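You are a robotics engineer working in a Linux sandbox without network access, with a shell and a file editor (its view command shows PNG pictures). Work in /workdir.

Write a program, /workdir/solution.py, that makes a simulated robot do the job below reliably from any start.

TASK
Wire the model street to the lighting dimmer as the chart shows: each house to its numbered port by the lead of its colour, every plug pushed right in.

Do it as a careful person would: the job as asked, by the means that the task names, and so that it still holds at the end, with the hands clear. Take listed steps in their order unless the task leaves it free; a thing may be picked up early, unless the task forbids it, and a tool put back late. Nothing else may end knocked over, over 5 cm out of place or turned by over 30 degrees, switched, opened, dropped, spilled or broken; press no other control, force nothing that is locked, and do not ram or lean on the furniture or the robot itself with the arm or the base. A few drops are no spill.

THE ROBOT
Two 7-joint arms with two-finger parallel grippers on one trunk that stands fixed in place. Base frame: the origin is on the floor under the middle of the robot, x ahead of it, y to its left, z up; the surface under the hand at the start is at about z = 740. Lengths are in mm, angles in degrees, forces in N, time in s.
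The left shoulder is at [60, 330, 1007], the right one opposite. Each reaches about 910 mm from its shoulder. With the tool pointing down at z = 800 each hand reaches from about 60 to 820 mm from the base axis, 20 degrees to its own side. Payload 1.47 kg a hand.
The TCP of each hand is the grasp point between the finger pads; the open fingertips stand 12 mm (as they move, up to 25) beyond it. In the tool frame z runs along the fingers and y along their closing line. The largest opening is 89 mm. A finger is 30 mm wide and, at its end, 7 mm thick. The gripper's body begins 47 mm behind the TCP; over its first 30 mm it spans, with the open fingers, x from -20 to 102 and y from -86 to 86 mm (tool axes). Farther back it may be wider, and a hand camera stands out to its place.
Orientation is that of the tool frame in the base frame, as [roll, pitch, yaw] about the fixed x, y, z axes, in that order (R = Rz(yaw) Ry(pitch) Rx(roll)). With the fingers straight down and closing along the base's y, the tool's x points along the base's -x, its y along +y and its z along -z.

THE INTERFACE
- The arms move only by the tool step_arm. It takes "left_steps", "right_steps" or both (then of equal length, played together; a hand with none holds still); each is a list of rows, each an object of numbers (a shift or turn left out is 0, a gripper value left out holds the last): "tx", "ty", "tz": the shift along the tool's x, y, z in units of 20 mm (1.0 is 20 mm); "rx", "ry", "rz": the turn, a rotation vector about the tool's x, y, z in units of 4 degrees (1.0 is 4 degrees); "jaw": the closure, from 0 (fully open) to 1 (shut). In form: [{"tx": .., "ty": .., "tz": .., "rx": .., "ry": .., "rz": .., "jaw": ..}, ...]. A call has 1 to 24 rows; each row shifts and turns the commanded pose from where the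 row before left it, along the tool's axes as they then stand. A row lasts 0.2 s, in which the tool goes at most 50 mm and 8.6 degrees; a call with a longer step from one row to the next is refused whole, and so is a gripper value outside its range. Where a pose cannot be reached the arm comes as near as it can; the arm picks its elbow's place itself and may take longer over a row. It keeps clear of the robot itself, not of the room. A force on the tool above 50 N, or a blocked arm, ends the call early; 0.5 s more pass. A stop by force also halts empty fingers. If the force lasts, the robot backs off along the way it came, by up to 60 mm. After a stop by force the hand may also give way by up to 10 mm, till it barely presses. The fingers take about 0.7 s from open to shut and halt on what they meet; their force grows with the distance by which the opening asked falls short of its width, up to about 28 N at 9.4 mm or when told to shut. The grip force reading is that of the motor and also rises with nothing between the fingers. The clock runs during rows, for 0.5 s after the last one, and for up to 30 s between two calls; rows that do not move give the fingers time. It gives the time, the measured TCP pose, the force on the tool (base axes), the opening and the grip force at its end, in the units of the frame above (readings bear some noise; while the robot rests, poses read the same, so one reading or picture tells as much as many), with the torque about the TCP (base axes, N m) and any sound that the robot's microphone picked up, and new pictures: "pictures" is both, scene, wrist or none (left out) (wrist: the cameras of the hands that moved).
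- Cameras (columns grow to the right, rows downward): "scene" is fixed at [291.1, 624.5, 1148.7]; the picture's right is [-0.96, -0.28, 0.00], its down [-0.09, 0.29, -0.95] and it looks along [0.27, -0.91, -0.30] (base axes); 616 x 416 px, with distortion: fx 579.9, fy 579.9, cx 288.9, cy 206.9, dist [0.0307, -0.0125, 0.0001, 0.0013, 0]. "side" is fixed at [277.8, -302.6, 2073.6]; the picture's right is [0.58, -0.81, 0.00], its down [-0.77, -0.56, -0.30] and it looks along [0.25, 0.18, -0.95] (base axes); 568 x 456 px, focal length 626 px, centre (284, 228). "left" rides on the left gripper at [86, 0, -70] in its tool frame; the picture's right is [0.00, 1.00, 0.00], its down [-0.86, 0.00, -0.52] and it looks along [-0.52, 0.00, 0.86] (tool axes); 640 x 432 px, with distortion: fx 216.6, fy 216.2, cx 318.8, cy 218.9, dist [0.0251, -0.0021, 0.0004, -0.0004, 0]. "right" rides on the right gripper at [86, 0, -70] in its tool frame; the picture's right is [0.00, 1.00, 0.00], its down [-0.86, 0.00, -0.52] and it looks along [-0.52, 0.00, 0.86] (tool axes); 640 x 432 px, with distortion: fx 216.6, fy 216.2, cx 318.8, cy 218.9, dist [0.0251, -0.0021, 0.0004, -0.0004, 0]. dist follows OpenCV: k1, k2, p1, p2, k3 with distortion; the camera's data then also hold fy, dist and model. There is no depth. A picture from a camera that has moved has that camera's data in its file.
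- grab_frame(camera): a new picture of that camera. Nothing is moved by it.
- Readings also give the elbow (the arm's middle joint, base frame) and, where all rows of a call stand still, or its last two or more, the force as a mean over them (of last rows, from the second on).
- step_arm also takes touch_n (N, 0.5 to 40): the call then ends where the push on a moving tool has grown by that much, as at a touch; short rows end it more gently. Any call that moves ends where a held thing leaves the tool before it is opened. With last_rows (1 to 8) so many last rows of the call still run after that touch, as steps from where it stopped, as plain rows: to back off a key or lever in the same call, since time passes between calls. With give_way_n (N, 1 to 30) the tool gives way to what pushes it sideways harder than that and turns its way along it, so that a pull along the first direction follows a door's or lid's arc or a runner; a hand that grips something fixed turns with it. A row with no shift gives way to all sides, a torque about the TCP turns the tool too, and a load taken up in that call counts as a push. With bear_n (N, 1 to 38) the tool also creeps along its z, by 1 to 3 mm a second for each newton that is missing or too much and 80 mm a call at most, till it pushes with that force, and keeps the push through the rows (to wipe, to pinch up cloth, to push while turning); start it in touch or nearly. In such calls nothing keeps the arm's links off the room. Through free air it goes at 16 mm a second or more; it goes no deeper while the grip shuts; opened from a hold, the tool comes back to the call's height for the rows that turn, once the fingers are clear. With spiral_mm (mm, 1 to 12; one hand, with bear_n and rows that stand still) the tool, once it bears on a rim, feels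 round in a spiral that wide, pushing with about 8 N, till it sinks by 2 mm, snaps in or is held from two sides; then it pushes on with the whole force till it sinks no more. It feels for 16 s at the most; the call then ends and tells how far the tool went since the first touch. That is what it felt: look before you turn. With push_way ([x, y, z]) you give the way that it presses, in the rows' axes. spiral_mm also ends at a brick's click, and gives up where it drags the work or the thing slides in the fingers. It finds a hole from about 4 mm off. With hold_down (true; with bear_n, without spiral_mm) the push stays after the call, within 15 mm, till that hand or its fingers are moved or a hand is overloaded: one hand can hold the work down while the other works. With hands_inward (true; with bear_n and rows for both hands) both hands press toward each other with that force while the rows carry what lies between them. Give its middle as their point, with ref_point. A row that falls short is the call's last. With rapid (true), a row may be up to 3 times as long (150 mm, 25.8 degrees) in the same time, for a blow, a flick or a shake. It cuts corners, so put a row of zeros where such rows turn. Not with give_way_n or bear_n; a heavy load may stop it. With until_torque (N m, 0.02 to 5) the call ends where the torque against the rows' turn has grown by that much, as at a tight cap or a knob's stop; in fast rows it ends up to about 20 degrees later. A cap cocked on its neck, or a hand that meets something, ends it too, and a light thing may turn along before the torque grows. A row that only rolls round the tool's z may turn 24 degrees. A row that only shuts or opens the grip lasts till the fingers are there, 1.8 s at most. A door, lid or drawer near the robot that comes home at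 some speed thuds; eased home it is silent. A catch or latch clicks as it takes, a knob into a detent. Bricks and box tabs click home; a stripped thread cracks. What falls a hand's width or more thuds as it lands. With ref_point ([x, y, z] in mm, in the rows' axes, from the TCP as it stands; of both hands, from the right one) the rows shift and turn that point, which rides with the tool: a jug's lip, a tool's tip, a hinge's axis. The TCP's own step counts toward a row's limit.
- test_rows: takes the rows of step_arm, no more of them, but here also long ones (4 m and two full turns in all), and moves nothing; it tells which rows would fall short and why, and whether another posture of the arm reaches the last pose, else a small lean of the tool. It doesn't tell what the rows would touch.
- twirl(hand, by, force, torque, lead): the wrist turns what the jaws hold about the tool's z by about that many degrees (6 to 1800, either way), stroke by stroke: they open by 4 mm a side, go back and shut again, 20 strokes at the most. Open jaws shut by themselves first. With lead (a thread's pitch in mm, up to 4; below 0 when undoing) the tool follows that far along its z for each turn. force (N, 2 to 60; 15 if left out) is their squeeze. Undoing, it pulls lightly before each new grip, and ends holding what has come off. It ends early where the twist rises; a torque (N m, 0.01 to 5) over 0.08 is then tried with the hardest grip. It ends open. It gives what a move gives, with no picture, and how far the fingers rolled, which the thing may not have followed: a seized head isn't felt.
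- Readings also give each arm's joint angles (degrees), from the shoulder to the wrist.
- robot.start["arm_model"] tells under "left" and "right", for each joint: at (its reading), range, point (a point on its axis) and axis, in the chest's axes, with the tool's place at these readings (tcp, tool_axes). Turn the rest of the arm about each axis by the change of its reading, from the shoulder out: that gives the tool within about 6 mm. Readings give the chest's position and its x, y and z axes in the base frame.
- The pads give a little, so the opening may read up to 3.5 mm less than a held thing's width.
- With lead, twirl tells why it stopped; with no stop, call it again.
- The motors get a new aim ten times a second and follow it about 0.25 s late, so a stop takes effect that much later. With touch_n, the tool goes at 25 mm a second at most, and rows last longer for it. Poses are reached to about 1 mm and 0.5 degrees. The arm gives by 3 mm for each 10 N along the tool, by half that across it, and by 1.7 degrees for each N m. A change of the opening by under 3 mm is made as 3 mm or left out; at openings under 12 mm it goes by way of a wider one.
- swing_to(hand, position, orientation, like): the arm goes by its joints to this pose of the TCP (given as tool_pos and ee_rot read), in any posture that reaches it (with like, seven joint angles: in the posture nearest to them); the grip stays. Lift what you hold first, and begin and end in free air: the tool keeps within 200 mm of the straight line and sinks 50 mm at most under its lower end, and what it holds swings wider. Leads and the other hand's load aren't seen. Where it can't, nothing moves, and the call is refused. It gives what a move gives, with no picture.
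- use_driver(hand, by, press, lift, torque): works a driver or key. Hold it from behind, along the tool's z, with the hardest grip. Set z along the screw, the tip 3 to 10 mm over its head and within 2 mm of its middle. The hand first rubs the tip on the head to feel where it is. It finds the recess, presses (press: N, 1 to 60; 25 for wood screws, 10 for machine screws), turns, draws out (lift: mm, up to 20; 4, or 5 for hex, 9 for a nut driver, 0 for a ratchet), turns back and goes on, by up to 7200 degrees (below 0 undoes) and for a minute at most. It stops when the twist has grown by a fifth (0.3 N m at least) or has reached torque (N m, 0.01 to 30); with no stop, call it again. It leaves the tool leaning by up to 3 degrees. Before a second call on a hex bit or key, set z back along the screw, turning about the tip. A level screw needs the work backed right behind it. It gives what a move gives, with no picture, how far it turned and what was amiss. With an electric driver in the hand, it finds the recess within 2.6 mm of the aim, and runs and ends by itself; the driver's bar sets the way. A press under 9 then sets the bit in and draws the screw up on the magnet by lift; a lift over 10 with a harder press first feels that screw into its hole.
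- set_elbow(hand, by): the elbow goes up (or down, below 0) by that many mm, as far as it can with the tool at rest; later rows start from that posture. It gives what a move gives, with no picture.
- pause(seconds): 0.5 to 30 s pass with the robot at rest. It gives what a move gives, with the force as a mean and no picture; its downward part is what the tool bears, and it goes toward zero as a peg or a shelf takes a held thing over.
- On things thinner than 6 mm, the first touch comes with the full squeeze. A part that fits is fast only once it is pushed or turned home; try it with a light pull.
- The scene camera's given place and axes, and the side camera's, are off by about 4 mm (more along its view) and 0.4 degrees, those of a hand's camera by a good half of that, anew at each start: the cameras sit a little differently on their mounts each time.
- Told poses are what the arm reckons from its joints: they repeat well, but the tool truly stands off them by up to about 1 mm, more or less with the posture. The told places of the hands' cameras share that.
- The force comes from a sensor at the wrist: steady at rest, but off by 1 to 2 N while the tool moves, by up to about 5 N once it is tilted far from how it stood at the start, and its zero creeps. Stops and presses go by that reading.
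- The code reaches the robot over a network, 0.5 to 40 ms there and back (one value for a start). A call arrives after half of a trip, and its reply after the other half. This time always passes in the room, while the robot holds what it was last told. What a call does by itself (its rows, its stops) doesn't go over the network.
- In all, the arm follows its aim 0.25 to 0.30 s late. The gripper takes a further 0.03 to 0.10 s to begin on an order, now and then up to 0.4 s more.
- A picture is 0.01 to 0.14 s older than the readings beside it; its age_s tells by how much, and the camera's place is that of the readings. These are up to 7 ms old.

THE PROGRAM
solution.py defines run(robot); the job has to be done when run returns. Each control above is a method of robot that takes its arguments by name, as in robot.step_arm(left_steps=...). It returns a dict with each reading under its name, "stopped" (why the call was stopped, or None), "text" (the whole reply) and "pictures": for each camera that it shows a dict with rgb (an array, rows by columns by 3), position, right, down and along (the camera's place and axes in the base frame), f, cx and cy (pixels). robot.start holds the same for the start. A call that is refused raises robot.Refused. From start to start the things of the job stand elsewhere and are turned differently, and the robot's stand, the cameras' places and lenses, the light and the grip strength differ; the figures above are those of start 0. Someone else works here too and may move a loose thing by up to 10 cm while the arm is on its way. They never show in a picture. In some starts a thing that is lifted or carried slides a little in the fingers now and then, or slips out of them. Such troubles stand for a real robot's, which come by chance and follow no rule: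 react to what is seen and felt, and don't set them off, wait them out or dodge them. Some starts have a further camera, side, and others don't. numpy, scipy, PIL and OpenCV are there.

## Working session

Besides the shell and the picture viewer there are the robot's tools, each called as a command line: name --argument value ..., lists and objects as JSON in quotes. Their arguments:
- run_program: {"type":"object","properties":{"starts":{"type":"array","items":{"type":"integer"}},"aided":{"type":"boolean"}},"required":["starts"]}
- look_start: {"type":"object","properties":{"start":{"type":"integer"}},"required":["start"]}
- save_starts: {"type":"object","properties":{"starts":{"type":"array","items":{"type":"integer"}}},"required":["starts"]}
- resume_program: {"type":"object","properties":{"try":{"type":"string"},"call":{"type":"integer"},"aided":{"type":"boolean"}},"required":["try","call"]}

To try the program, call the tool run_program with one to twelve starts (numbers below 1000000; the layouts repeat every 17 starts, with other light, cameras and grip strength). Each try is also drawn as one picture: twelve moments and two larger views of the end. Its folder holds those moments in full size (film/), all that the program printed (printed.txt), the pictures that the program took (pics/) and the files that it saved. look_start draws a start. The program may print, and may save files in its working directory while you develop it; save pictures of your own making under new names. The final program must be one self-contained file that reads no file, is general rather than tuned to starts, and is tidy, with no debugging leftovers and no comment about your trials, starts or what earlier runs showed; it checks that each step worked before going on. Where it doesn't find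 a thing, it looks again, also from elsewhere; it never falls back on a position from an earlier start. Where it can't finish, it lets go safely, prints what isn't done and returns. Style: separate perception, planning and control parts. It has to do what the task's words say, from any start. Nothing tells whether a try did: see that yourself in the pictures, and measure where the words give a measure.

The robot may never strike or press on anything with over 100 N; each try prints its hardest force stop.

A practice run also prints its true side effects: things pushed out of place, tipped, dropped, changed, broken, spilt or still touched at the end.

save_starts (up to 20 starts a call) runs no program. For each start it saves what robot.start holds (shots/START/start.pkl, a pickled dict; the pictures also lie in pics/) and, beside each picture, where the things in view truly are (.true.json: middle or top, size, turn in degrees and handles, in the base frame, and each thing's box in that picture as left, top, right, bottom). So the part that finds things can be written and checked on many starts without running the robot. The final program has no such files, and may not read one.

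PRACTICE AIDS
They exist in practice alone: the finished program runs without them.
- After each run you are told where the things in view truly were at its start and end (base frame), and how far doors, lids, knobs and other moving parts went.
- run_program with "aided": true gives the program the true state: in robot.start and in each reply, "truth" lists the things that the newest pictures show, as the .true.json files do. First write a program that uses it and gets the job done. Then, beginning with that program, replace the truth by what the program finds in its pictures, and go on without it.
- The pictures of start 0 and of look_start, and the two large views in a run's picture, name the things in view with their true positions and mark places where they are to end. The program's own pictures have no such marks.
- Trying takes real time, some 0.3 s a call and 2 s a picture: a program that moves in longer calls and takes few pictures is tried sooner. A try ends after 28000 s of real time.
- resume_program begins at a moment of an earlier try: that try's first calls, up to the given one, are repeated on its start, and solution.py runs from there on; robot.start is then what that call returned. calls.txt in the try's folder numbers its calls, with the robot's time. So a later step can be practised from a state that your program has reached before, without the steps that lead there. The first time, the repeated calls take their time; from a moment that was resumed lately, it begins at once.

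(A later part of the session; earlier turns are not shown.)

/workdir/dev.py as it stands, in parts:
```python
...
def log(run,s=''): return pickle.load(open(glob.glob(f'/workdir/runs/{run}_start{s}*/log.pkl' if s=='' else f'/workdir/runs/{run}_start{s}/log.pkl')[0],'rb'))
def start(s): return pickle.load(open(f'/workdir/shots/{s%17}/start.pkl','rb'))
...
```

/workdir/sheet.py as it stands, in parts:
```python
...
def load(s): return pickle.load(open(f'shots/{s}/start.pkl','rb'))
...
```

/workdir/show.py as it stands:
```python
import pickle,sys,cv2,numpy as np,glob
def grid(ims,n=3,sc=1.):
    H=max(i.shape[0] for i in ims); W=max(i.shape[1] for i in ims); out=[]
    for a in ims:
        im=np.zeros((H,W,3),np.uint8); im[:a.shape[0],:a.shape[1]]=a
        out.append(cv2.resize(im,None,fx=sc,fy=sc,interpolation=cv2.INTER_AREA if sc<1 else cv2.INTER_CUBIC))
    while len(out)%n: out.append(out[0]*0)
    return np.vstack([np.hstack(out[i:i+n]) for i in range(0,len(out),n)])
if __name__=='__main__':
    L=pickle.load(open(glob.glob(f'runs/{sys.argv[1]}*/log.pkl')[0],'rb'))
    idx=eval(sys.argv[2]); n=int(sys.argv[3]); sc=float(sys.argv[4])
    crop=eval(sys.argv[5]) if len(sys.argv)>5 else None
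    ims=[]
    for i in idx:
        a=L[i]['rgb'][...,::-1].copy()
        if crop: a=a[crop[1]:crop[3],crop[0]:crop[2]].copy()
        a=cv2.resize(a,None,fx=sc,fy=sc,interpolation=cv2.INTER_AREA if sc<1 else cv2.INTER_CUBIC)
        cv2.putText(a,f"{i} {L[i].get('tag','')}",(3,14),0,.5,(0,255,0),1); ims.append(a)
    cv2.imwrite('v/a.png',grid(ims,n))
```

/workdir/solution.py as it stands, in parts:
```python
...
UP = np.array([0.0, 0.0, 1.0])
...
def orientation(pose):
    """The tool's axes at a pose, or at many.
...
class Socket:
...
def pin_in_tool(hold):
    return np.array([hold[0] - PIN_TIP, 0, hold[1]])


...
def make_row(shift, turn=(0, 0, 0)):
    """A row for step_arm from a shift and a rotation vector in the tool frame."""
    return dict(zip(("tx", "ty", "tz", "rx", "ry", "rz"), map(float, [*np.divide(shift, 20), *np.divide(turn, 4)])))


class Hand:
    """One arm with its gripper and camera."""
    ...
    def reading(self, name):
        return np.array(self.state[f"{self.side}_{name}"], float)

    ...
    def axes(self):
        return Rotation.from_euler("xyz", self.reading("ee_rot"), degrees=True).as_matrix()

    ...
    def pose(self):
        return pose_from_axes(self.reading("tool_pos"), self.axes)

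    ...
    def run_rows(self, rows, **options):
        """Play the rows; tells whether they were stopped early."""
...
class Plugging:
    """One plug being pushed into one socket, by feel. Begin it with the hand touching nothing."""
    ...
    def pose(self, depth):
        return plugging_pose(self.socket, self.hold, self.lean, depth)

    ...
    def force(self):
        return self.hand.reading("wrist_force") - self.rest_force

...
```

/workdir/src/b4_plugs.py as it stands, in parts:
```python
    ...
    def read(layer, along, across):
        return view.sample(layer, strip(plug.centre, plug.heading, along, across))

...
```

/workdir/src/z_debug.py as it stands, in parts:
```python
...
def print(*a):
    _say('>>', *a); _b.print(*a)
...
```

```bash
cd /workdir && cat dev.py sh.py; python3 - <<'E'
import pickle,numpy as np
L=pickle.load(open('runs/015_start10/log.pkl','rb'))
for i in (14,15,16,17,18):
    d=L[i]; print(i,d['tag'],d['t'],d['tcp'])
    for t in d['truth'] or []:
        s=str(t)
        if 'green' in s: print('   ',s[:250])
s=pickle.load(open('shots/10/start.pkl','rb'))
print(s['arm_model']['right']['range'])
E
```

```text
import pickle,glob,cv2,numpy as np,time,sys
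from show import grid
np.set_printoptions(precision=1,suppress=True,linewidth=200)
def src(*names):
    fs=sorted(glob.glob('/workdir/src/[a-y]*.py'))
    return ''.join(open(f).read() for f in fs)
exec(src())
def log(run,s=''): return pickle.load(open(glob.glob(f'/workdir/runs/{run}_start{s}*/log.pkl' if s=='' else f'/workdir/runs/{run}_start{s}/log.pkl')[0],'rb'))
def start(s): return pickle.load(open(f'/workdir/shots/{s%17}/start.pkl','rb'))
def mkview(l,mount=CAMERA_MOUNT,white=(1,1,1)): return View(l,l['tcp'],l['tool'],l['opening'],mount,white)
def bgr(l): return np.ascontiguousarray(l['rgb'][...,::-1])
def things(l):
    T=l['truth']; return T['things'] if isinstance(T,dict) else T
class Run:
    def __init__(s,run,st):
        s.L=log(run,st); j=pickle.load(open(f'/workdir/runs/{run}_start{st}/job.pkl','rb')); s.mount,s.white=j['mount'],j['white']
        s.rows=[[Socket(c,h) for c,h in r] for r in j['rows']]; s.room=Room(j['wall'],s.rows); s.conn=j['conn']
    def view(s,i): return mkview(s.L[i],s.mount,s.white)
    def tagged(s,*t): return [i for i,l in enumerate(s.L) if l['tag'] in t]
    def plugs(s,i):
        return [Plug(t['name'].split()[0],np.array(t['centre']),wrap(t['yaw']+90),90-t['tilt']) for t in things(s.L[i]) if 'plug' in t['name']]
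    def held(s,i):
        l=s.L[i]; return min(s.plugs(i),key=lambda p:np.linalg.norm(p.centre-l['tcp']))
    def crop(s,i,box=(270,110,370,290),z=3,gain=1.0,label=''):
        im=bgr(s.L[i])[box[1]:box[3],box[0]:box[2]]; im=np.clip(cv2.resize(im,None,fx=z,fy=z,interpolation=cv2.INTER_CUBIC)*gain,0,255).astype(np.uint8)
        im=np.ascontiguousarray(im[::-1,::-1]); cv2.putText(im,f'{i} {label}',(3,14),0,.5,(255,255,255),1); return im
def sheet(ims,n,name='a'):
    ims=list(ims)+[0*ims[0]]*(-len(ims)%n); cv2.imwrite(f'/workdir/v/{name}.png',np.vstack([np.hstack(ims[i:i+n]) for i in range(0,len(ims),n)]))
from dev import *
# sh.py run start tag|indices [first] [count]
R=Run(sys.argv[1],sys.argv[2]); a=sys.argv[3]
I=[int(x) for x in a.split(',')] if a[0].isdigit() else R.tagged(*a.split(','))
if len(sys.argv)>4: I=I[int(sys.argv[4]):int(sys.argv[4])+int(sys.argv[5])]
def box(i): return (110,20,530,280) if R.L[i]['tag'] not in('plug_in','check_hold') else (180,130,460,330)
n=3 if len(I)>4 else 2
sheet([cv2.resize(R.crop(i,box(i),2,1.15,R.L[i]['tag']),(1500//n,930//n),interpolation=cv2.INTER_AREA) for i in I],n)
14 look_closely 163.5 [ 477.1 -124.5  835.8]
    {'name': 'green lead', 'centre': [518.0, 40.0, 748.0], 'corners': [[499.0, -48.0, 746.0], [534.0, -54.0, 774.0], [553.0, 110.0, 742.0], [505.0, 122.0, 742.0]], 'top_z': 774.0}
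    {'name': 'green jack plug', 'centre': [557.0, -54.0, 774.0], 'size': [12.0, 12.0, 50.0], 'yaw': -90.0, 'tilt': 90, 'foot_top_z': [765.0, 782.0]}
    {'name': 'green jack plug', 'centre': [492.0, -70.0, 746.0], 'size': [12.0, 12.0, 50.0], 'yaw': 163.0, 'tilt': 90, 'foot_top_z': [740.0, 753.0]}
15 staged 187.5 [ 515.1 -342.4  795.1]
    {'name': 'green lead', 'centre': [497.0, -152.0, 768.0], 'corners': [[490.0, -341.0, 772.0], [500.0, -345.0, 774.0], [518.0, -6.0, 768.0], [508.0, -4.0, 771.0]], 'top_z': 774.0}
    {'name': 'green jack plug', 'centre': [557.0, -54.0, 774.0], 'size': [12.0, 12.0, 50.0], 'yaw': -90.0, 'tilt': 90, 'foot_top_z': [765.0, 782.0]}
    {'name': 'green jack plug', 'centre': [523.0, -345.0, 776.0], 'size': [12.0, 12.0, 50.0], 'yaw': -91.0, 'tilt': 94, 'foot_top_z': [767.0, 786.0]}
16 survey 241.2 [ 441.3 -141.7  950.6]
    {'name': 'green lead', 'centre': [505.0, -156.0, 767.0], 'corners': [[506.0, -8.0, 771.0], [512.0, -337.0, 774.0], [529.0, -345.0, 774.0], [515.0, -6.0, 768.0]], 'top_z': 775.0}
    {'name': 'green jack plug', 'centre': [557.0, -54.0, 774.0], 'size': [12.0, 12.0, 50.0], 'yaw': -90.0, 'tilt': 90, 'foot_top_z': [766.0, 782.0]}
    {'name': 'green jack plug', 'centre': [552.0, -346.0, 774.0], 'size': [12.0, 12.0, 50.0], 'yaw': -91.0, 'tilt': 90, 'foot_top_z': [768.0, 781.0]}
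17 look_closely 250.9 [ 462.  -177.3  835. ]
    {'name': 'green lead', 'centre': [505.0, -156.0, 767.0], 'corners': [[506.0, -8.0, 771.0], [512.0, -337.0, 774.0], [529.0, -345.0, 774.0], [515.0, -6.0, 768.0]], 'top_z': 775.0}
    {'name': 'green jack plug', 'centre': [557.0, -54.0, 774.0], 'size': [12.0, 12.0, 50.0], 'yaw': -90.0, 'tilt': 90, 'foot_top_z': [766.0, 782.0]}
    {'name': 'green jack plug', 'centre': [552.0, -346.0, 774.0], 'size': [12.0, 12.0, 50.0], 'yaw': -91.0, 'tilt': 90, 'foot_top_z': [768.0, 781.0]}
18 staged 266.4 [ 515.3 -299.5  793.5]
    {'name': 'green lead', 'centre': [511.0, -156.0, 765.0], 'corners': [[509.0, -6.0, 770.0], [515.0, -339.0, 773.0], [529.0, -345.0, 774.0], [515.0, -6.0, 768.0]], 'top_z': 774.0}
    {'name': 'green jack plug', 'centre': [557.0, -54.0, 774.0], 'size': [12.0, 12.0, 50.0], 'yaw': -90.0, 'tilt': 90, 'foot_top_z': [766.0, 782.0]}
    {'name': 'green jack plug', 'centre': [552.0, -346.0, 774.0], 'size': [12.0, 12.0, 50.0], 'yaw': -91.0, 'tilt': 90, 'foot_top_z': [768.0, 781.0]}
[[-175.0, 175.0], [-116.0, 118.0], [-175.0, 175.0], [-3.0, 181.0], [-175.0, 175.0], [-95.0, 178.0], [-175.0, 175.0]]
```

View /workdir/runs/015_start10/film/06_197s.png

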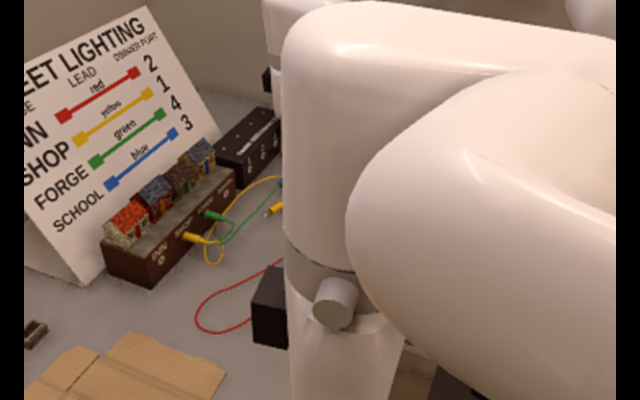

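```bash
cd /workdir && grep -n "" runs/015_start10/trace.txt | sed -E "s/, /,/g; s/ +/ /g" | awk '/fit_seated/{n++} n>=8' | grep -v fit_seated | cut -c1-170 | head -70
```

```text
327: . push_home 525.8 [581.3,-272.4,907.8,-0.1,-0.2,-0.1] F [0,0,1] g 0.1 op 23.6 q [-8,14,16,110,-5,57,-170] 
328: SWING travel 533.1 [510.7,-346.2,944.8,0.1,0.2,-0.1] F [0,0,1] g 0.1 op 23.6 q [91,19,-99,123,22,62,161] 
329: . travel 534.5 [510.4,-346.8,839.8,-0.3,-0.1,-0.1] F [0,0,1] g 0.0 op 23.6 q [70,25,-74,129,33,48,154] 
330: . push_home 537.9 [509.7,-346.6,792.6,-0.2,-0.2,0.4] F [0,0,2] g 0.0 op 23.6 q [61,30,-63,130,41,44,149] 
331: . press_on_shoulder 539.2 [510.2,-346.6,792.5,-0.2,-0.2,0.4] F [-1,0,1] g 0.2 op 20.1 q [60,30,-63,130,41,44,149] 
332: . press_on_shoulder 540.1 [514.5,-346.7,791.4,-0.2,-0.1,-0.0] F [-1,0,2] g 0.2 op 20.1 q [60,31,-63,129,41,44,149] 
333: . press_on_shoulder 541.1 [514.3,-346.4,791.4,-0.2,-0.1,-0.0] F [-1,0,1] g 0.6 op 8.0 q [60,31,-63,129,41,44,149] 
334: . press_on_shoulder 543.0 [521.8,-347.0,791.4,-0.2,-0.3,0.0] F [-2,0,2] g 1.0 op 8.0 q [58,32,-62,127,41,45,149] TOUCH 
335: . step 543.8 [521.8,-347.1,791.2,0.2,0.1,-0.2] F [-5,0,3] g 0.9 op 8.0 q [59,32,-62,128,42,44,148] 
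336: . step 544.5 [522.4,-347.2,790.7,0.1,-0.2,0.0] F [-11,0,4] g 0.3 op 8.0 q [58,32,-61,127,42,44,148] 
337: . step 545.3 [522.6,-347.2,790.5,0.1,-0.4,0.1] F [-16,1,6] g 1.0 op 8.0 q [58,32,-61,127,42,45,148] 
338: . step 546.0 [522.6,-347.1,790.6,-0.6,-0.6,0.1] F [-19,0,4] g 0.6 op 8.0 q [58,32,-61,127,42,45,149] 
339: . step 546.8 [522.6,-347.1,790.4,-0.3,-0.3,-0.1] F [-23,0,6] g 0.8 op 8.0 q [58,32,-61,127,42,45,149] 
340: . step 547.7 [522.7,-347.3,790.4,0.1,-0.4,0.0] F [-29,2,7] g 0.8 op 8.0 q [58,32,-61,127,42,45,148] 
341: . step 548.4 [522.9,-347.2,790.5,0.1,-0.7,-0.0] F [-33,0,8] g 0.8 op 8.0 q [58,32,-61,126,41,45,149] 
342: . step 549.2 [522.8,-347.1,790.4,-0.1,-0.4,-0.1] F [-37,1,7] g 0.7 op 8.0 q [58,32,-61,127,42,45,149] 
343: . step 550.0 [522.9,-347.2,790.5,-0.3,-0.7,0.2] F [-41,1,7] g 0.3 op 8.0 q [57,32,-61,126,42,45,149] 
344: . step 550.7 [527.5,-346.9,792.2,-0.0,1.2,-0.2] F [-18,0,-2] g 0.9 op 8.0 q [58,32,-61,127,42,43,148] ['heard: snap']
345: . step 551.5 [526.9,-346.4,793.9,-0.1,1.3,-0.2] F [-8,-1,-4] g 1.3 op 8.0 q [59,32,-62,128,42,43,149] 
346: . step 552.2 [527.0,-346.8,796.1,-0.2,0.7,0.2] F [-3,-2,-1] g 0.9 op 8.0 q [58,31,-62,127,41,44,149] 
347:# press False
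348:# press_on_shoulder False
349: . push_home 553.2 [529.3,-345.9,797.9,-0.1,1.1,0.1] F [-1,0,1] g 0.1 op 24.0 q [59,31,-62,127,41,44,149] 
350: . rise 558.0 [503.8,-346.2,899.9,-0.1,0.2,0.2] F [0,0,1] g 0.0 op 24.0 q [86,20,-92,128,25,55,159] 
351: . travel 563.5 [542.4,-185.6,903.1,-179.9,0.4,0.5] F [0,0,1] g 0.1 op 24.0 q [61,15,-48,114,13,56,7] 
352: . travel 568.8 [581.1,-25.8,907.4,0.0,-0.2,-0.4] F [0,0,1] g 0.0 op 24.0 q [40,30,-12,88,6,64,-154] 
353: . travel 569.6 [580.6,-25.7,907.4,-0.1,-0.2,-0.3] F [0,0,1] g 0.1 op 24.0 q [40,29,-12,88,6,64,-154] 
354: pic 37 inspect
359: SWING travel 571.5 [580.7,-272.3,908.6,-0.1,-0.1,0.1] F [0,0,1] g 0.1 op 24.0 q [-8,14,16,110,-4,57,-170] 
360: pic 38 inspect
365: . push_home 572.4 [580.8,-272.3,908.4,-0.2,-0.1,0.1] F [0,0,1] g 0.0 op 24.0 q [-8,14,16,110,-4,57,-170] 
366: SWING travel 579.7 [511.4,-346.8,944.5,-0.0,-0.1,-0.3] F [0,0,1] g 0.1 op 24.0 q [90,19,-98,122,21,62,162] 
367: . travel 581.0 [510.4,-346.0,840.5,-0.1,-0.0,0.3] F [0,0,2] g 0.0 op 24.0 q [70,25,-74,129,33,48,154] 
368: . push_home 584.4 [510.1,-346.8,792.1,0.0,0.2,-0.1] F [0,0,1] g 0.1 op 24.0 q [61,30,-64,130,41,43,149] 
369: . press_on_shoulder 585.4 [510.0,-346.7,792.0,0.0,0.2,-0.1] F [0,0,1] g 0.1 op 20.1 q [61,30,-64,130,41,43,149] 
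370: . press_on_shoulder 586.3 [515.3,-346.5,792.3,-0.2,-0.0,0.1] F [0,0,1] g 0.0 op 20.1 q [60,31,-63,129,41,44,149] 
371: . press_on_shoulder 587.3 [514.8,-346.5,792.2,-0.2,-0.0,0.1] F [-1,0,1] g 0.2 op 8.3 q [60,31,-63,129,41,44,149] 
372: . press_on_shoulder 589.6 [527.5,-346.7,791.5,-0.3,-0.4,0.1] F [-2,0,1] g 0.0 op 8.3 q [57,33,-61,126,42,46,149] TOUCH 
373: . step 590.4 [527.5,-346.7,791.2,-0.4,-0.1,0.0] F [-8,0,6] g 0.7 op 8.3 q [58,33,-61,126,42,45,149] 
374: . step 591.2 [527.8,-346.9,791.3,0.1,-0.6,0.1] F [-9,0,4] g 0.5 op 8.3 q [57,33,-61,126,42,46,149] 
375: . step 591.9 [527.8,-347.0,791.2,0.0,-0.5,0.2] F [-16,1,7] g 0.9 op 8.3 q [57,33,-61,126,42,46,149] 
376: . step 592.7 [527.9,-346.8,791.1,-0.1,-0.4,-0.1] F [-20,1,7] g 0.1 op 8.3 q [57,33,-61,126,42,46,149] 
377: . step 593.4 [527.9,-347.0,791.1,-0.2,-0.5,0.2] F [-24,1,7] g 0.1 op 8.3 q [57,33,-61,126,42,46,149] 
378: . step 594.2 [528.0,-346.8,791.2,-0.4,-0.7,0.1] F [-26,0,4] g 0.4 op 8.3 q [57,33,-61,125,42,46,149] 
379: . step 595.0 [528.0,-346.8,791.2,-0.1,-0.6,-0.2] F [-34,2,8] g 0.8 op 8.3 q [57,33,-61,125,42,46,149] 
380: . step 595.7 [528.0,-346.9,791.1,-0.1,-0.4,-0.1] F [-38,3,9] g 0.5 op 8.3 q [57,33,-61,126,42,46,149] 
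381: . step 596.5 [528.1,-346.7,791.3,-0.2,-0.6,0.0] F [-39,1,5] g 0.1 op 8.3 q [57,33,-61,125,42,46,149] 
382: . step 597.2 [528.1,-346.8,791.3,0.0,-0.5,0.2] F [-44,1,8] g 0.4 op 8.3 q [57,33,-60,125,42,46,149] 
383: . step 598.0 [527.7,-346.5,791.7,-0.3,0.8,-0.1] F [-29,0,-1] g 0.6 op 8.3 q [58,32,-61,127,42,44,149] 
384: . step 598.8 [527.6,-346.4,791.5,0.0,1.1,-0.1] F [-18,-1,-5] g 0.1 op 8.3 q [58,32,-61,127,42,43,148] 
385: . step 599.6 [527.0,-346.4,793.7,-0.0,1.0,-0.2] F [-8,-2,-5] g 1.0 op 8.3 q [58,32,-62,127,42,43,149] 
386: . step 600.4 [527.0,-346.4,795.3,-0.0,0.8,0.0] F [-5,-1,-2] g 0.8 op 8.3 q [58,32,-62,127,42,44,149] 
387: . step 601.2 [527.2,-346.3,796.7,-0.1,0.5,0.0] F [-3,-1,-1] g 0.9 op 8.3 q [58,32,-62,127,41,44,149] 
388:# press True
389:# press_on_shoulder True
390: . push_home 602.1 [528.9,-345.7,797.7,-0.1,0.9,0.2] F [-1,0,1] g 0.0 op 24.5 q [58,31,-62,127,41,44,149] 
391: . rise 607.0 [503.0,-345.9,900.4,-0.1,0.2,-0.2] F [0,0,1] g 0.0 op 24.5 q [86,20,-93,128,25,55,159] 
392: . travel 612.4 [542.2,-185.6,903.3,179.9,0.5,0.1] F [0,0,1] g 0.1 op 24.5 q [61,15,-47,114,13,56,7] 
393: . travel 617.7 [581.2,-24.9,907.8,0.1,-0.4,0.1] F [0,-1,1] g 0.1 op 24.5 q [39,30,-12,87,7,64,-154] 
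394: . travel 618.5 [580.9,-24.8,907.9,-0.1,-0.4,0.1] F [0,-1,1] g 0.1 op 24.5 q [39,29,-12,87,7,64,-154] 
395: pic 39 inspect
400: SWING travel 620.4 [580.7,-272.7,908.5,-0.1,-0.0,0.1] F [-1,0,1] g 0.1 op 24.5 q [-8,14,16,110,-4,57,-170] 
401: pic 40 inspect
406:cpu 33.0
```

```bash
cd /workdir && cat > snap.py <<'E'
import sys,re,glob
for run in sys.argv[1:]:
  for d in sorted(glob.glob(f'/workdir/runs/{run}_start*')):
    L=open(d+'/trace.txt').read().split('\n'); out=[]
    for i,l in enumerate(L):
        if 'heard: snap' in l:
            f=lambda l:re.search(r'F \[([^]]*)\]',l)
            p=re.search(r'\[([^]]*)\]',l)[1].split(',')
            j=i-1
            while not f(L[j]): j-=1
            out.append(f"y{float(p[1]):.0f}:{f(L[j])[1].replace(' ','')}")
    print(d.split('/')[-1],' '.join(out))
E
python3 snap.py 012 013 015
```

```text
Traceback (most recent call last):
  File "/workdir/snap.py", line 4, in <module>
    L=open(d+'/trace.txt').read().split('\n'); out=[]
      ~~~~^^^^^^^^^^^^^^^^
FileNotFoundError: [Errno 2] No such file or directory: '/workdir/runs/012_start13/trace.txt'
```

```bash
cd /workdir && ls runs; sed -i "s#/workdir/runs/{run}_start\*'#/workdir/runs/{run}_start*/trace.txt'#; s#open(d+'/trace.txt')#open(d)#; s#d.split('/')\[-1\]#d.split('/')[-2]#" snap.py; python3 snap.py 011 012 013 015
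```

```text
002_start0
003_start0
004_start0
005_start0
006_start0
007_start0
008_start0
009_start0
010_start1
010_start10
010_start11
010_start13
010_start15
010_start16
010_start3
010_start4
010_start5
010_start7
011_start0
011_start13
012_start13
013_start0
013_start1
013_start10
013_start7
014_start0
014_start10
014_start13
014_start7
015_start0
015_start10
015_start13
015_start7
011_start0 
011_start13 y-53:-1,0,0 y7:0,2,-1 y-195:-2,0,0 y-346:0,0,0 y63:-1,0,-1 y-299:0,0,-2 y-242:-2,0,0 y-114:0,0,-1
013_start0 y-54:-16,-3,3 y-346:-21,2,4 y-296:-8,1,1 y63:-16,-3,3 y-114:-18,-2,3
013_start1 y7:-13,-3,2 y-53:-8,-2,2 y-342:-9,0,3 y-195:-12,-1,3 y-299:-14,0,2 y67:1,0,0 y-110:-16,-2,2 y-246:-21,-1,4
013_start10 y-55:-16,-1,3 y-297:-8,0,1 y5:-12,-2,2 y-343:-18,0,3 y-197:-17,-1,2
013_start7 y-300:-9,0,3 y-54:-17,-4,4 y-117:-12,-2,3 y-343:-10,0,2 y-196:-19,0,4 y6:-8,-3,2 y-242:-10,0,2 y63:-11,-4,3
015_start0 y-54:-23,-5,5 y-196:-13,0,3 y6:-8,-2,1 y-342:-22,1,4 y-296:-8,0,2 y63:-20,-5,5 y-114:-17,-4,2 y-246:-16,-1,5
015_start10 y-55:-16,-2,2 y5:-20,-4,5 y-300:-20,-1,4 y-196:-12,0,2 y-118:-6,-1,1 y65:-8,-2,2 y-247:-17,-1,5 y-347:-41,1,7
015_start13 y-196:-19,-1,4 y-53:-16,-3,1 y6:-12,-4,3 y-346:-8,0,1 y63:-16,-6,4 y-296:-21,1,4 y-245:-22,-1,4 y-110:-9,-1,0
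015_start7 y-300:-9,0,3 y-54:-18,-4,3 y-117:-13,-2,3 y-343:-10,0,2 y-196:-16,-2,4 y-246:-10,-1,2 y63:-11,-4,2 y6:-8,-1,1
```

```bash
cd /workdir && python3 sh.py 015 10 survey 0 9
```

```text
(no output)
```

View /workdir/v/a.png

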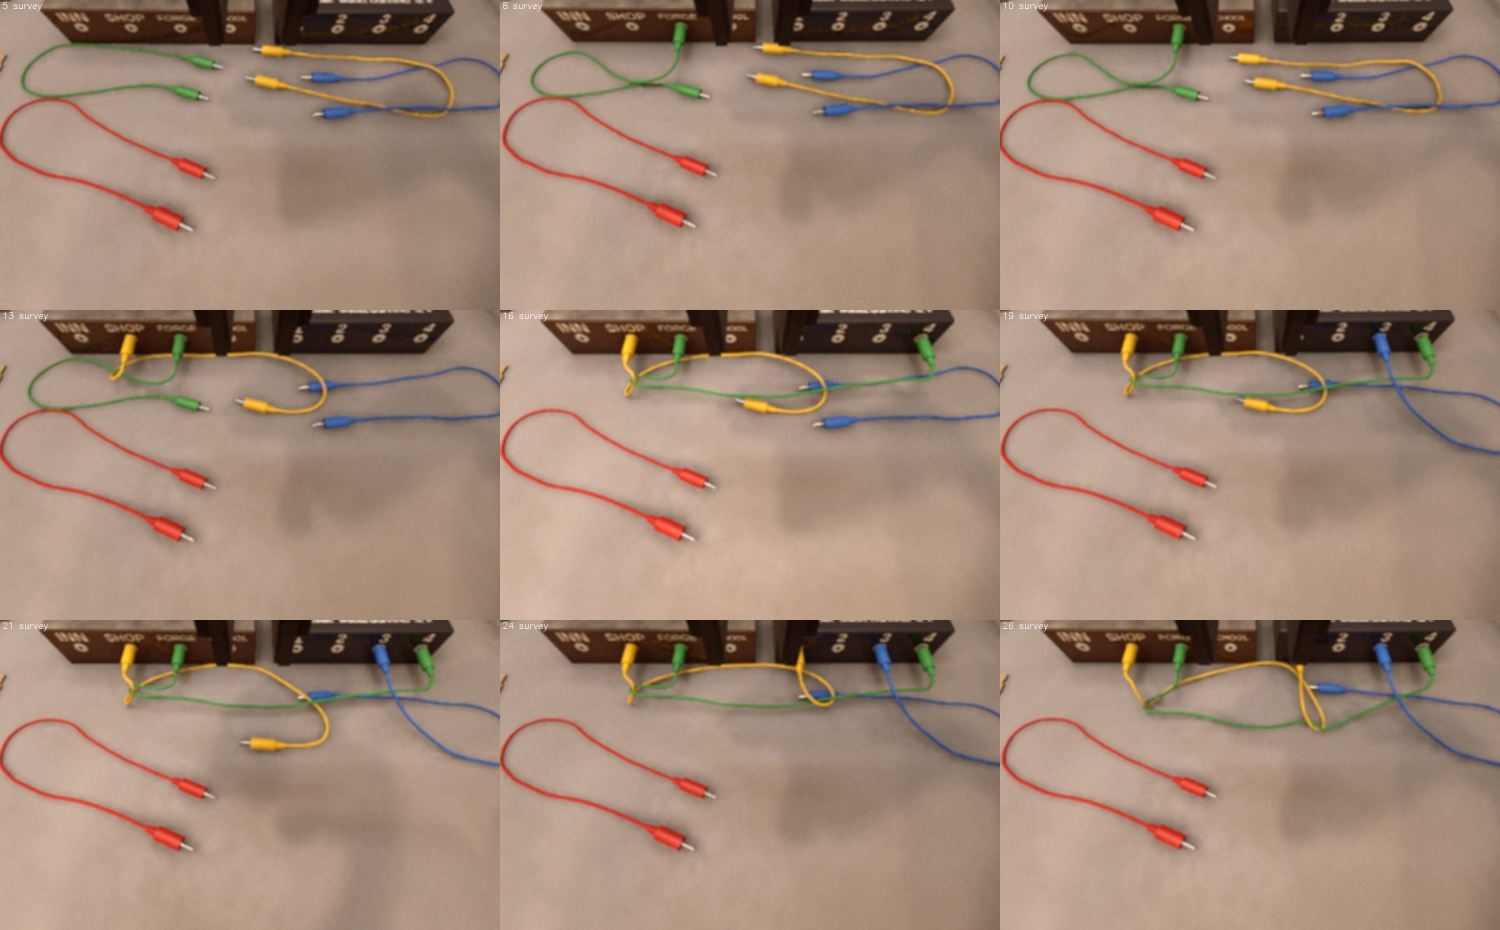

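```bash
cd /workdir && head -3 runs/015_start10/calls.txt; grep -nE " (18[6-9]|19[0-3]|20[2-9])\.[0-9]" runs/015_start10/calls.txt | cut -c1-150; cat mock.py | head -40
```

```text
1 2.4 s step_arm
2 5.0 s step_arm
3 5.0 s grab_frame
86:86 187.5 s step_arm
87:87 187.5 s grab_frame
88:88 190.0 s step_arm
89:89 192.7 s step_arm
90:90 193.4 s step_arm
102:102 202.7 s step_arm
103:103 204.7 s step_arm
104:104 206.2 s step_arm
105:105 207.9 s step_arm
106:106 209.3 s step_arm
# smoke test: kinematic mock robot, pictures warped from a logged survey
import sys,os,pickle,numpy as np,cv2
from scipy.spatial.transform import Rotation as Ro
run,st=sys.argv[1:3]; base=int(sys.argv[3]) if len(sys.argv)>3 else 5
L=pickle.load(open(f'/workdir/runs/{run}_start{st}/log.pkl','rb')); S=pickle.load(open(f'/workdir/shots/{int(st)%17}/start.pkl','rb'))
os.makedirs('/tmp/mock',exist_ok=True); os.chdir('/tmp/mock'); G={}; exec(open('/workdir/solution.py').read(),G)
G['MOST_ROUNDS']=int(sys.argv[4]) if len(sys.argv)>4 else 11
class Robot:
    class Refused(Exception): pass
    def __init__(s): s.start=S; s.s=dict(S,text='',stopped=None); s.n=0; s.arm=G['Arm'](S,'right'); s.push=0
    def out(s,p,R,q=None):
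        q=np.array(s.s['right_joint angles']) if q is None else np.array(q)
        for pose in np.linspace(G['pose_from_axes'](p,R),G['pose_from_axes'](p,R),2): q=s.arm.converge(q[None],pose[None],6)[0][0]
        s.s=dict(s.s,right_tool_pos=list(p),right_ee_rot=list(Ro.from_matrix(R).as_euler('xyz',degrees=True))); s.s['right_joint angles']=list(q); return s.s
    def step_arm(s,right_steps=None,left_steps=None,**k):
        s.s=dict(s.s,stopped=None,heard='snap' if 'ref_point' in k else '',time_s=s.s['time_s']+1)
        if right_steps is None: return s.s
        p=np.array(s.s['right_tool_pos']); R=Ro.from_euler('xyz',s.s['right_ee_rot'],degrees=True).as_matrix(); assert 0<len(right_steps)<=24
        for r in right_steps:
            t=20*np.array([r.get(a,0) for a in('tx','ty','tz')]); w=4*np.array([r.get(a,0) for a in('rx','ry','rz')]); assert np.linalg.norm(t)<=50 and np.linalg.norm(w)<=8.6,r
            p=p+R@t; R=R@Ro.from_rotvec(w,degrees=True).as_matrix()
            if 'jaw' in r: assert 0<=r['jaw']<=1; s.s['right_opening']=max(88.7*(1-r['jaw']),12 if r['jaw']==1 else 0)
            if p[2]<765.2: p[2]=765.2
            s.out(p,R)
        return s.s
    def swing_to(s,hand,position,orientation,like): return s.out(np.array(position),Ro.from_euler('xyz',orientation,degrees=True).as_matrix(),like)
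    def grab_frame(s,camera):
        s.n+=1
        if s.n<=5: return dict(pictures={camera:L[s.n-1]})
        l=L[base]; p=np.array(s.s['right_tool_pos']); R=Ro.from_euler('xyz',s.s['right_ee_rot'],degrees=True).as_matrix()
        A=R@l['tool'].T@np.array([l['right'],l['down'],l['along']]).T; u,v=np.meshgrid(np.arange(640),np.arange(432))
        x,y=(u-l['cx'])/l['f'],(v-l['cy'])/l['f']; k=1-l['dist'][0]*(x*x+y*y); d=np.dstack([x*k,y*k,1+0*x])@A.T; c=p+R@[85.5,0,-70]
        P=c+d*np.clip((746-c[2])/np.minimum(d[...,2:],-1e-3),0,3000); V=G['View'](l,l['tcp'],l['tool'],l['opening'],G['CAMERA_MOUNT'])
        return dict(pictures={camera:dict(l,rgb=V.sample(V.rgb,P,100).astype(np.uint8),right=A[:,0],down=A[:,1],along=A[:,2])})
G['run'](Robot())
```

```bash
cd /workdir && cat > x2.py <<'E'

import pickle
def run(robot):
    S=pickle.load(open('/workdir/shots/10/start.pkl','rb'))
    for k in ('arm_model','chest position','chest axes'): robot.start.setdefault(k,S[k])
    hand=Hand(robot,'right'); socket=Socket(np.array([568.8,-346.5,773.6]),0.0)
    p=Plugging(hand,socket,np.array([-8.0,20.0]),-10); p.rest_force=np.zeros(3)
    print('torque now',hand.reading('torque'))
    def M():
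        P=p.tip-0.5*p.depth*socket.inward
        return hand.reading('torque')*1000+np.cross(hand.pose[:3]-P,p.force)
    def say(w): print(w,'d %.1f'%p.depth,hand.pose[1:].round(1).tolist(),'F',p.force.round(1).tolist(),'M',M().round().astype(int).tolist(),'T',hand.reading('torque').tolist(),hand.heard,hand.state['stopped'] or '')
    def step(want,ff,gy,gz,gm,gs):
        adv=np.clip(0.4*(want-p.push),-6,2.5)
        shift=adv*socket.inward+np.clip(gy*p.force@socket.left,-1,1)*socket.left+(np.clip(gz*p.force[2],-1.5,1.5)+ff*adv)*UP
        turn=gs*Rotation.from_matrix(hand.axes.T@orientation(p.pose(0))).as_rotvec(degrees=True)
        m=M()/1000; m-=(m@socket.inward)*socket.inward
        turn+=gm*m@hand.axes
        hand.run_rows([make_row(shift@hand.axes,np.clip(turn,-2,2))],ref_point=pin_in_tool(p.hold).tolist())
    for name,par in (('old',(0,.12,.25,0,.7)),('ff',(.35,.12,.25,0,.7)),('moment',(.35,.12,.25,1.7,0)),('moment2',(.35,.12,.25,3,0))):
        print('==',name); hand.heard=''
        for i in range(12):
            if p.snapped or p.push>28: break
            step(32,*par); say('in ')
        snapped=p.snapped
        for i in range(6):
            if p.push>2: step(0,*par)
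        step(0,*par); say('off')
        if snapped:
            hand.heard=''
            for i in range(14):
                if 'pop' in hand.heard: break
                step(-30,*par) if False else step(p.push-7,*par)
            say('out')
            for i in range(4): step(2,*par)
            say('rdy')
E
cat src/[a-d]*.py x2.py > solution.py
```

```text
(no output)
```

resume_program --try "015_start10" --call 89

```text
start 10: the program ran to its end; ended at 237 s after 58 calls; force stops 0; side effects: green lead b is still touched; picture: runs/016_start10/film.png
truly, at the start (base frame, mm): red lead middle [433.0, 42.0, 742.0]; red jack plug middle [409.0, -84.0, 746.0], turned 159.0 degrees; red jack plug middle [366.0, -68.0, 746.0], turned 159.0 degrees; yellow lead middle [513.0, -287.0, 743.0]; yellow jack plug middle [509.0, -157.0, 746.0], turned -14.0 degrees; yellow jack plug middle [555.0, -166.0, 746.0], turned -6.0 degrees; green lead middle [529.0, 48.0, 742.0]; green jack plug middle [536.0, -83.0, 746.0], turned 163.0 degrees; green jack plug middle [493.0, -70.0, 746.0], turned 163.0 degrees; blue lead middle [505.0, -355.0, 743.0]; blue jack plug middle [470.0, -233.0, 746.0], turned 6.0 degrees; blue jack plug middle [515.0, -225.0, 746.0], turned -2.0 degrees; flat card box inner wall middle [473.0, 194.0, 741.0], turned to 0.0 degrees (shut 90.0, open 0.0); flat card box wall top middle [473.0, 221.0, 741.0], turned to -0.0 degrees (shut 90.0, open 0.0); flat card box front wall middle [473.0, 249.0, 741.0], turned to -0.0 degrees (shut 90.0, open 0.0); flat card box left front ear middle [367.0, 248.0, 741.0], turned to -0.0 degrees (shut 90.0, open 0.0)
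truly, at the end (base frame, mm): red lead middle [433.0, 42.0, 742.0]; red jack plug middle [409.0, -84.0, 746.0], turned 159.0 degrees; red jack plug middle [366.0, -68.0, 746.0], turned 159.0 degrees; yellow lead middle [534.0, -106.0, 750.0]; yellow jack plug middle [491.0, -144.0, 746.0], turned -16.0 degrees; yellow jack plug middle [557.0, 6.0, 774.0], turned -89.0 degrees; green lead middle [508.0, -152.0, 766.0]; green jack plug middle [557.0, -54.0, 774.0], turned -91.0 degrees; green jack plug middle [546.0, -346.0, 772.0], turned -92.0 degrees; blue lead middle [507.0, -354.0, 742.0]; blue jack plug middle [469.0, -233.0, 746.0], turned 7.0 degrees; blue jack plug middle [516.0, -221.0, 746.0], turned 6.0 degrees; flat card box left side middle [367.0, 350.0, 741.0], turned to -0.0 degrees (shut 90.0, open 0.0); flat card box left front ear middle [367.0, 248.0, 741.0], turned to -0.0 degrees (shut 90.0, open 0.0); flat card box left back ear middle [367.0, 451.0, 741.0], turned to 0.0 degrees (shut 90.0, open 0.0); wiring chart middle [757.0, -73.0, 873.0], turned -89.0 degrees
truly, parts that move: flat card box inner wall turns from 90 (shut) to 0 (open) degrees: 0 at the start, 0 to 0 on the way, 0 at the end; flat card box wall top turns from 90 (shut) to 0 (open) degrees: -0 at the start, -0 to -0 on the way, -0 at the end; flat card box front wall turns from 90 (shut) to 0 (open) degrees: -0 at the start, -0 to -0 on the way, -0 at the end; flat card box left front ear turns from 90 (shut) to 0 (open) degrees: -0 at the start, -0 to -0 on the way, -0 at the end; flat card box left side turns from 90 (shut) to 0 (open) degrees: -0 at the start, -0 to -0 on the way, -0 at the end; flat card box left back ear turns from 90 (shut) to 0 (open) degrees: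 0 at the start, 0 to 0 on the way, 0 at the end; flat card box right front ear turns from 90 (shut) to 0 (open) degrees: -0 at the start, -0 to -0 on the way, -0 at the end
0.6] M [-46, -30, -12] T [-0.05, 0.32, -0.08]  
in  d 8.7 [-343.8, 791.9, 0.1, -0.4, -10.3] F [-21.9, 0.1, 0.6] M [-20, 1, -16] T [-0.02, 0.42, -0.09]  
in  d 9.1 [-343.8, 792.0, -0.1, -0.5, -10.0] F [-25.0, 0.2, 0.6] M [-12, -13, 13] T [-0.01, 0.47, -0.07]  
in  d 12.9 [-343.9, 792.1, 0.1, 0.1, -9.9] F [-20.7, 0.2, -1.9] M [-10, 133, -25] T [0.0, 0.59, -0.09] snap 
off d 13.1 [-343.9, 792.3, 0.3, 0.2, -10.0] F [0.6, -0.3, 1.6] M [-19, -6, -34] T [-0.03, -0.06, -0.04] snap 
out d -1.8 [-343.9, 787.9, 0.1, -1.0, -10.1] F [-0.2, 0.3, -0.1] M [4, -27, -9] T [0.01, -0.02, 0.0] pop 
rdy d -0.1 [-343.8, 787.5, 0.0, 0.1, -10.1] F [-1.1, 0.4, 0.0] M [12, -42, -19] T [0.02, -0.02, -0.01] pop 
== moment
in  d -0.1 [-343.9, 787.9, -0.1, -0.3, -10.1] F [-4.5, 0.6, 0.5] M [-10, -23, -14] T [0.0, 0.05, -0.01]  
in  d -0.3 [-343.9, 788.2, -0.0, -0.6, -10.1] F [-8.3, 0.8, 0.6] M [6, -67, -7] T [0.02, 0.08, -0.01]  
in  d -0.2 [-343.9, 788.1, -0.2, -0.6, -10.2] F [-13.8, 0.9, 1.7] M [-2, -80, 1] T [0.01, 0.14, -0.02]  
in  d -0.3 [-343.9, 788.3, -0.2, -0.9, -10.2] F [-17.5, 1.3, 2.3] M [-38, -68, -9] T [-0.02, 0.21, -0.03]  
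in  d -0.3 [-343.8, 788.4, -0.3, -1.1, -10.1] F [-20.8, 1.3, 2.6] M [13, -68, 4] T [0.03, 0.27, -0.03]  
in  d -0.2 [-343.8, 788.6, -0.3, -1.5, -10.1] F [-23.4, 1.9, 1.3] M [-44, -98, -6] T [-0.01, 0.34, -0.03]  
in  d -0.3 [-343.7, 788.8, -0.4, -1.9, -10.1] F [-29.7, 2.0, 2.7] M [-41, -119, -4] T [-0.01, 0.41, -0.05]  
off d -0.0 [-342.8, 788.5, -0.3, 1.4, -10.1] F [-1.0, 0.4, 0.1] M [-17, -16, 0] T [-0.01, 0.0, 0.01]  
== moment2
in  d -0.1 [-342.6, 788.7, -0.5, 1.1, -10.2] F [-3.6, -0.6, 0.4] M [13, -45, 14] T [0.0, 0.01, -0.02]  
in  d -0.1 [-342.7, 788.8, -0.4, 0.9, -10.2] F [-9.2, 0.4, 3.1] M [44, -63, 21] T [0.04, 0.01, 0.0]  
in  d -0.1 [-342.6, 788.7, -0.6, 1.0, -10.3] F [-10.4, 0.2, 0.6] M [-1, -39, -6] T [0.0, 0.14, -0.04]  
in  d -0.1 [-342.5, 788.8, -0.6, 0.8, -10.3] F [-14.4, 0.2, 1.2] M [1, -67, 10] T [0.0, 0.17, -0.04]  
in  d 0.0 [-343.0, 789.1, -0.2, 0.7, -10.2] F [-18.6, 1.2, 1.7] M [23, -42, -2] T [0.04, 0.26, -0.03]  
in  d 0.0 [-342.9, 789.2, -0.4, 0.4, -10.2] F [-23.5, 0.5, 2.9] M [-9, -21, -8] T [-0.01, 0.34, -0.08]  
in  d -0.1 [-342.9, 789.5, -0.4, -0.1, -10.2] F [-26.1, 0.7, 0.8] M [-1, -49, 5] T [0.01, 0.44, -0.07]  
in  d 0.1 [-342.9, 789.6, -0.4, -0.3, -10.3] F [-30.7, 1.0, 2.4] M [-1, -91, 4] T [0.01, 0.44, -0.08]  
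off d 2.9 [-343.3, 790.2, -0.7, 3.2, -10.0] F [-0.7, -2.3, -0.9] M [-3, -22, -12] T [-0.04, 0.02, -0.09]
```

```bash
cd /workdir; head -24 runs/016_start10/printed.txt | cut -c1-150
```

```text
torque now [-0.02 -0.04  0.02]
== old
in  d 5.9 [-344.1, 791.5, -0.1, -0.5, -10.0] F [-6.5, 0.7, 2.8] M [-34, -66, -8] T [-0.03, -0.02, -0.01]  
in  d 6.2 [-344.1, 791.6, -0.1, -0.8, -10.0] F [-10.0, 1.4, 4.6] M [-42, -5, -26] T [-0.03, 0.06, -0.02]  
in  d 6.3 [-344.0, 791.5, -0.2, -0.6, -10.1] F [-13.3, 0.3, 4.4] M [-20, -6, 49] T [-0.03, 0.13, 0.01]  
in  d 6.3 [-344.2, 791.4, 0.1, -0.3, -9.9] F [-17.7, 1.6, 4.7] M [-6, -2, -38] T [0.01, 0.21, -0.05]  
in  d 6.6 [-344.2, 791.5, 0.1, -0.6, -10.0] F [-23.1, 1.8, 6.5] M [-24, -11, -4] T [-0.01, 0.26, -0.03]  
in  d 6.7 [-344.0, 791.4, -0.2, -0.4, -10.2] F [-26.2, 0.8, 6.2] M [7, -19, 32] T [0.0, 0.32, -0.04]  
in  d 7.8 [-344.0, 791.6, -0.2, -0.7, -10.2] F [-26.4, 1.2, 4.0] M [1, 15, 12] T [0.01, 0.43, -0.05]  
in  d 8.0 [-344.1, 791.5, -0.1, -0.3, -10.0] F [-28.1, 1.2, 4.2] M [-49, 163, 35] T [-0.04, 0.6, -0.03]  
off d 7.9 [-344.1, 791.6, -0.1, 0.4, -9.8] F [-5.0, -1.2, -4.6] M [7, 48, 22] T [0.0, 0.28, -0.03]  
== ff
in  d 8.0 [-344.2, 791.9, 0.2, -0.3, -9.9] F [-10.8, -1.3, -1.6] M [11, -21, -7] T [-0.01, 0.24, -0.08]  
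in  d 8.0 [-344.0, 791.9, -0.0, -0.2, -10.0] F [-15.5, -0.4, 0.2] M [-31, -21, 15] T [-0.04, 0.28, -0.05]  
in  d 8.3 [-344.0, 792.0, -0.1, -0.5, -10.0] F [-18.4, -0.1, 0.6] M [-46, -30, -12] T [-0.05, 0.32, -0.08]  
in  d 8.7 [-343.8, 791.9, 0.1, -0.4, -10.3] F [-21.9, 0.1, 0.6] M [-20, 1, -16] T [-0.02, 0.42, -0.09]  
in  d 9.1 [-343.8, 792.0, -0.1, -0.5, -10.0] F [-25.0, 0.2, 0.6] M [-12, -13, 13] T [-0.01, 0.47, -0.07]  
in  d 12.9 [-343.9, 792.1, 0.1, 0.1, -9.9] F [-20.7, 0.2, -1.9] M [-10, 133, -25] T [0.0, 0.59, -0.09] snap 
off d 13.1 [-343.9, 792.3, 0.3, 0.2, -10.0] F [0.6, -0.3, 1.6] M [-19, -6, -34] T [-0.03, -0.06, -0.04] snap 
out d -1.8 [-343.9, 787.9, 0.1, -1.0, -10.1] F [-0.2, 0.3, -0.1] M [4, -27, -9] T [0.01, -0.02, 0.0] pop 
rdy d -0.1 [-343.8, 787.5, 0.0, 0.1, -10.1] F [-1.1, 0.4, 0.0] M [12, -42, -19] T [0.02, -0.02, -0.01] pop 
== moment
in  d -0.1 [-343.9, 787.9, -0.1, -0.3, -10.1] F [-4.5, 0.6, 0.5] M [-10, -23, -14] T [0.0, 0.05, -0.01]  
in  d -0.3 [-343.9, 788.2, -0.0, -0.6, -10.1] F [-8.3, 0.8, 0.6] M [6, -67, -7] T [0.02, 0.08, -0.01]  
```

```bash
cd /workdir && for s in 0 10 13; do grep -A9 "w26 " runs/015_start$s/trace.txt | awk '/# approach.*w26/{n=9} n>0{print; n--}' | sed -E "s/, /,/g; s/ q \[[^]]*\]//; s/ +/ /g" | cut -c1-150; echo; done; python3 sm.py 015
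```

```text
# approach [yellow[555.8,-168.0,746.0] h83 q1.04,G[540.7,-168.1,771.5,-7.3,12.0,0.0] o33 w26 touch loose e0 c11.3,[yellow->[569.8,4.3,773.1],0,7.58]]
 . grip 84.3 [538.0,-167.7,787.4,-7.3,11.9,0.4] F [0,0,0] g 0.1 op 33.2 
 . grip 86.9 [541.4,-167.8,771.6,-7.2,12.2,-0.1] F [0,0,1] g 0.1 op 33.2 TOUCH 
 . grip 88.4 [540.7,-167.9,773.1,-7.2,12.2,-0.2] F [-1,0,3] g 27.7 op 25.7 
# grip True
# free_spot [-30,66,0]
 . slide 91.6 [527.1,-137.4,772.7,-7.1,12.4,-0.3] F [-2,0,3] g 28.4 op 25.7 TOUCH 
 . handle 92.6 [527.1,-138.6,771.9,-7.2,12.1,0.1] F [0,0,1] g 0.0 op 32.5 
 . rise 98.3 [504.4,-135.6,899.5,-7.0,-0.1,-0.1] F [0,0,0] g 0.1 op 32.5 
# approach [blue[516.9,-222.7,746.0] h93 q0.93,G[511.0,-225.0,774.1,2.8,0.0,0.0] o33 w26 touch loose e0 c19.4,[blue->[569.6,-115.3,773.1],0,1.57]]
 . grip 370.8 [511.2,-224.7,790.4,2.8,-0.0,0.1] F [0,0,1] g 0.0 op 32.8 
 . grip 373.6 [511.9,-225.3,774.4,2.8,-0.0,0.1] F [-1,0,2] g 0.1 op 32.8 TOUCH 
 . grip 375.1 [513.1,-225.0,777.3,2.8,0.3,0.1] F [-1,0,6] g 27.6 op 1.5 
# grip True
# free_spot [-126,-6,0]
 . slide 379.3 [458.7,-227.7,777.6,2.6,1.1,0.3] F [1,0,1] g 27.8 op 1.5 TOUCH 
 . handle 380.5 [458.6,-227.8,777.6,2.6,1.1,0.3] F [0,0,0] g 0.1 op 32.5 
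 . rise 385.9 [458.3,-228.0,900.6,2.6,-0.0,-0.2] F [0,0,0] g 0.0 op 32.5 

# approach [yellow[660.5,-173.9,746.0] h82 q0.92,G[642.5,-173.4,770.9,-7.7,12.0,0.0] o33 w26 touch loose e0 c13.7,[yellow->[669.2,6.1,772.0],0,8.53]]
 . grip 53.8 [639.3,-172.1,785.6,-7.7,11.9,0.3] F [0,0,0] g 0.1 op 32.8 
 . grip 56.8 [643.3,-173.6,770.1,-7.7,12.2,-0.2] F [0,0,0] g 0.1 op 32.8 TOUCH 
 . grip 58.5 [643.6,-173.3,771.4,-7.7,12.3,-0.2] F [0,1,3] g 28.2 op 25.6 
# grip True
# free_spot [-30,-72,0]
 . slide 62.6 [621.4,-225.6,771.3,-7.7,12.5,-0.3] F [-2,-1,4] g 27.9 op 25.6 TOUCH 
 . handle 64.0 [621.0,-225.6,771.2,-7.6,12.5,-0.4] F [0,0,0] g 0.1 op 33.6 
 . rise 69.8 [605.4,-223.5,899.3,-7.6,0.1,0.2] F [0,0,0] g 0.0 op 33.6 

015_start0 525.5 REACH:park_other_hand | y:L12 l-25 [-18,-12] | g l20 spiral >-54 | y l-15 >-196 | y >6 [-18 | g >-346 | b >-296 | r spiral >66 [-24,-12] | b t242 >-114 | r >-246 
   gaps 0.1 0.4 1.5 0.7 -0.1 -0.3 -0.2 -0.2
015_start10 620.4 REACH:park_other_hand | g l20 >-56 | y:L26 [-30,66] touch:slide | y l-20 t278 spiral >4 | g spiral NOSNAP left:press_on_shoulder NOSNAP SH:False | b >-298 | y:L4 e-16 [-24,6] | y >-197 | b:L26 [-126,-6] touch:slide | b l-15 >-115 | r >64 | r >-247 NOSNAP SH:False >-247 SH:True 
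   gaps -0.2 -0.5 1.3 0.9 -0.1 -0.1(q0.67) 6.1 0.5 -0.5 -0.3 1.4 0.8 -0.0 -0.3(q0.63) 0.8 0.8 -0.2 0.0 1.7 0.8 -0.4 -0.7(q0.63) 0.5 0.1
015_start13 554.7 REACH:park_other_hand | y:L26 [-30,-72] touch:slide | y l-20 spiral >-196 | g >-54 | y:L12 [-12,12] | y t302 >6 | g:L12 [6,-24] | g t-280 >-346 | r >66 | b >-296 | r >-246 | b t301 >-114 
   gaps 0.2 0.7 1.6 1.5 0.1 -0.4(q0.76) 0.8 0.3
015_start7 486.0 REACH:park_other_hand | b l-15 spiral >-296 | g >-54 | b >-114 | g >-346 | y:L4 [-108,-30] | y:L4 e-13 [-36,-42] | y >-196 | r >-246 | r >66 | y t230 >6 
   gaps -0.2 0.0 0.8 0.1 0.3 -0.1 1.0 0.8
```

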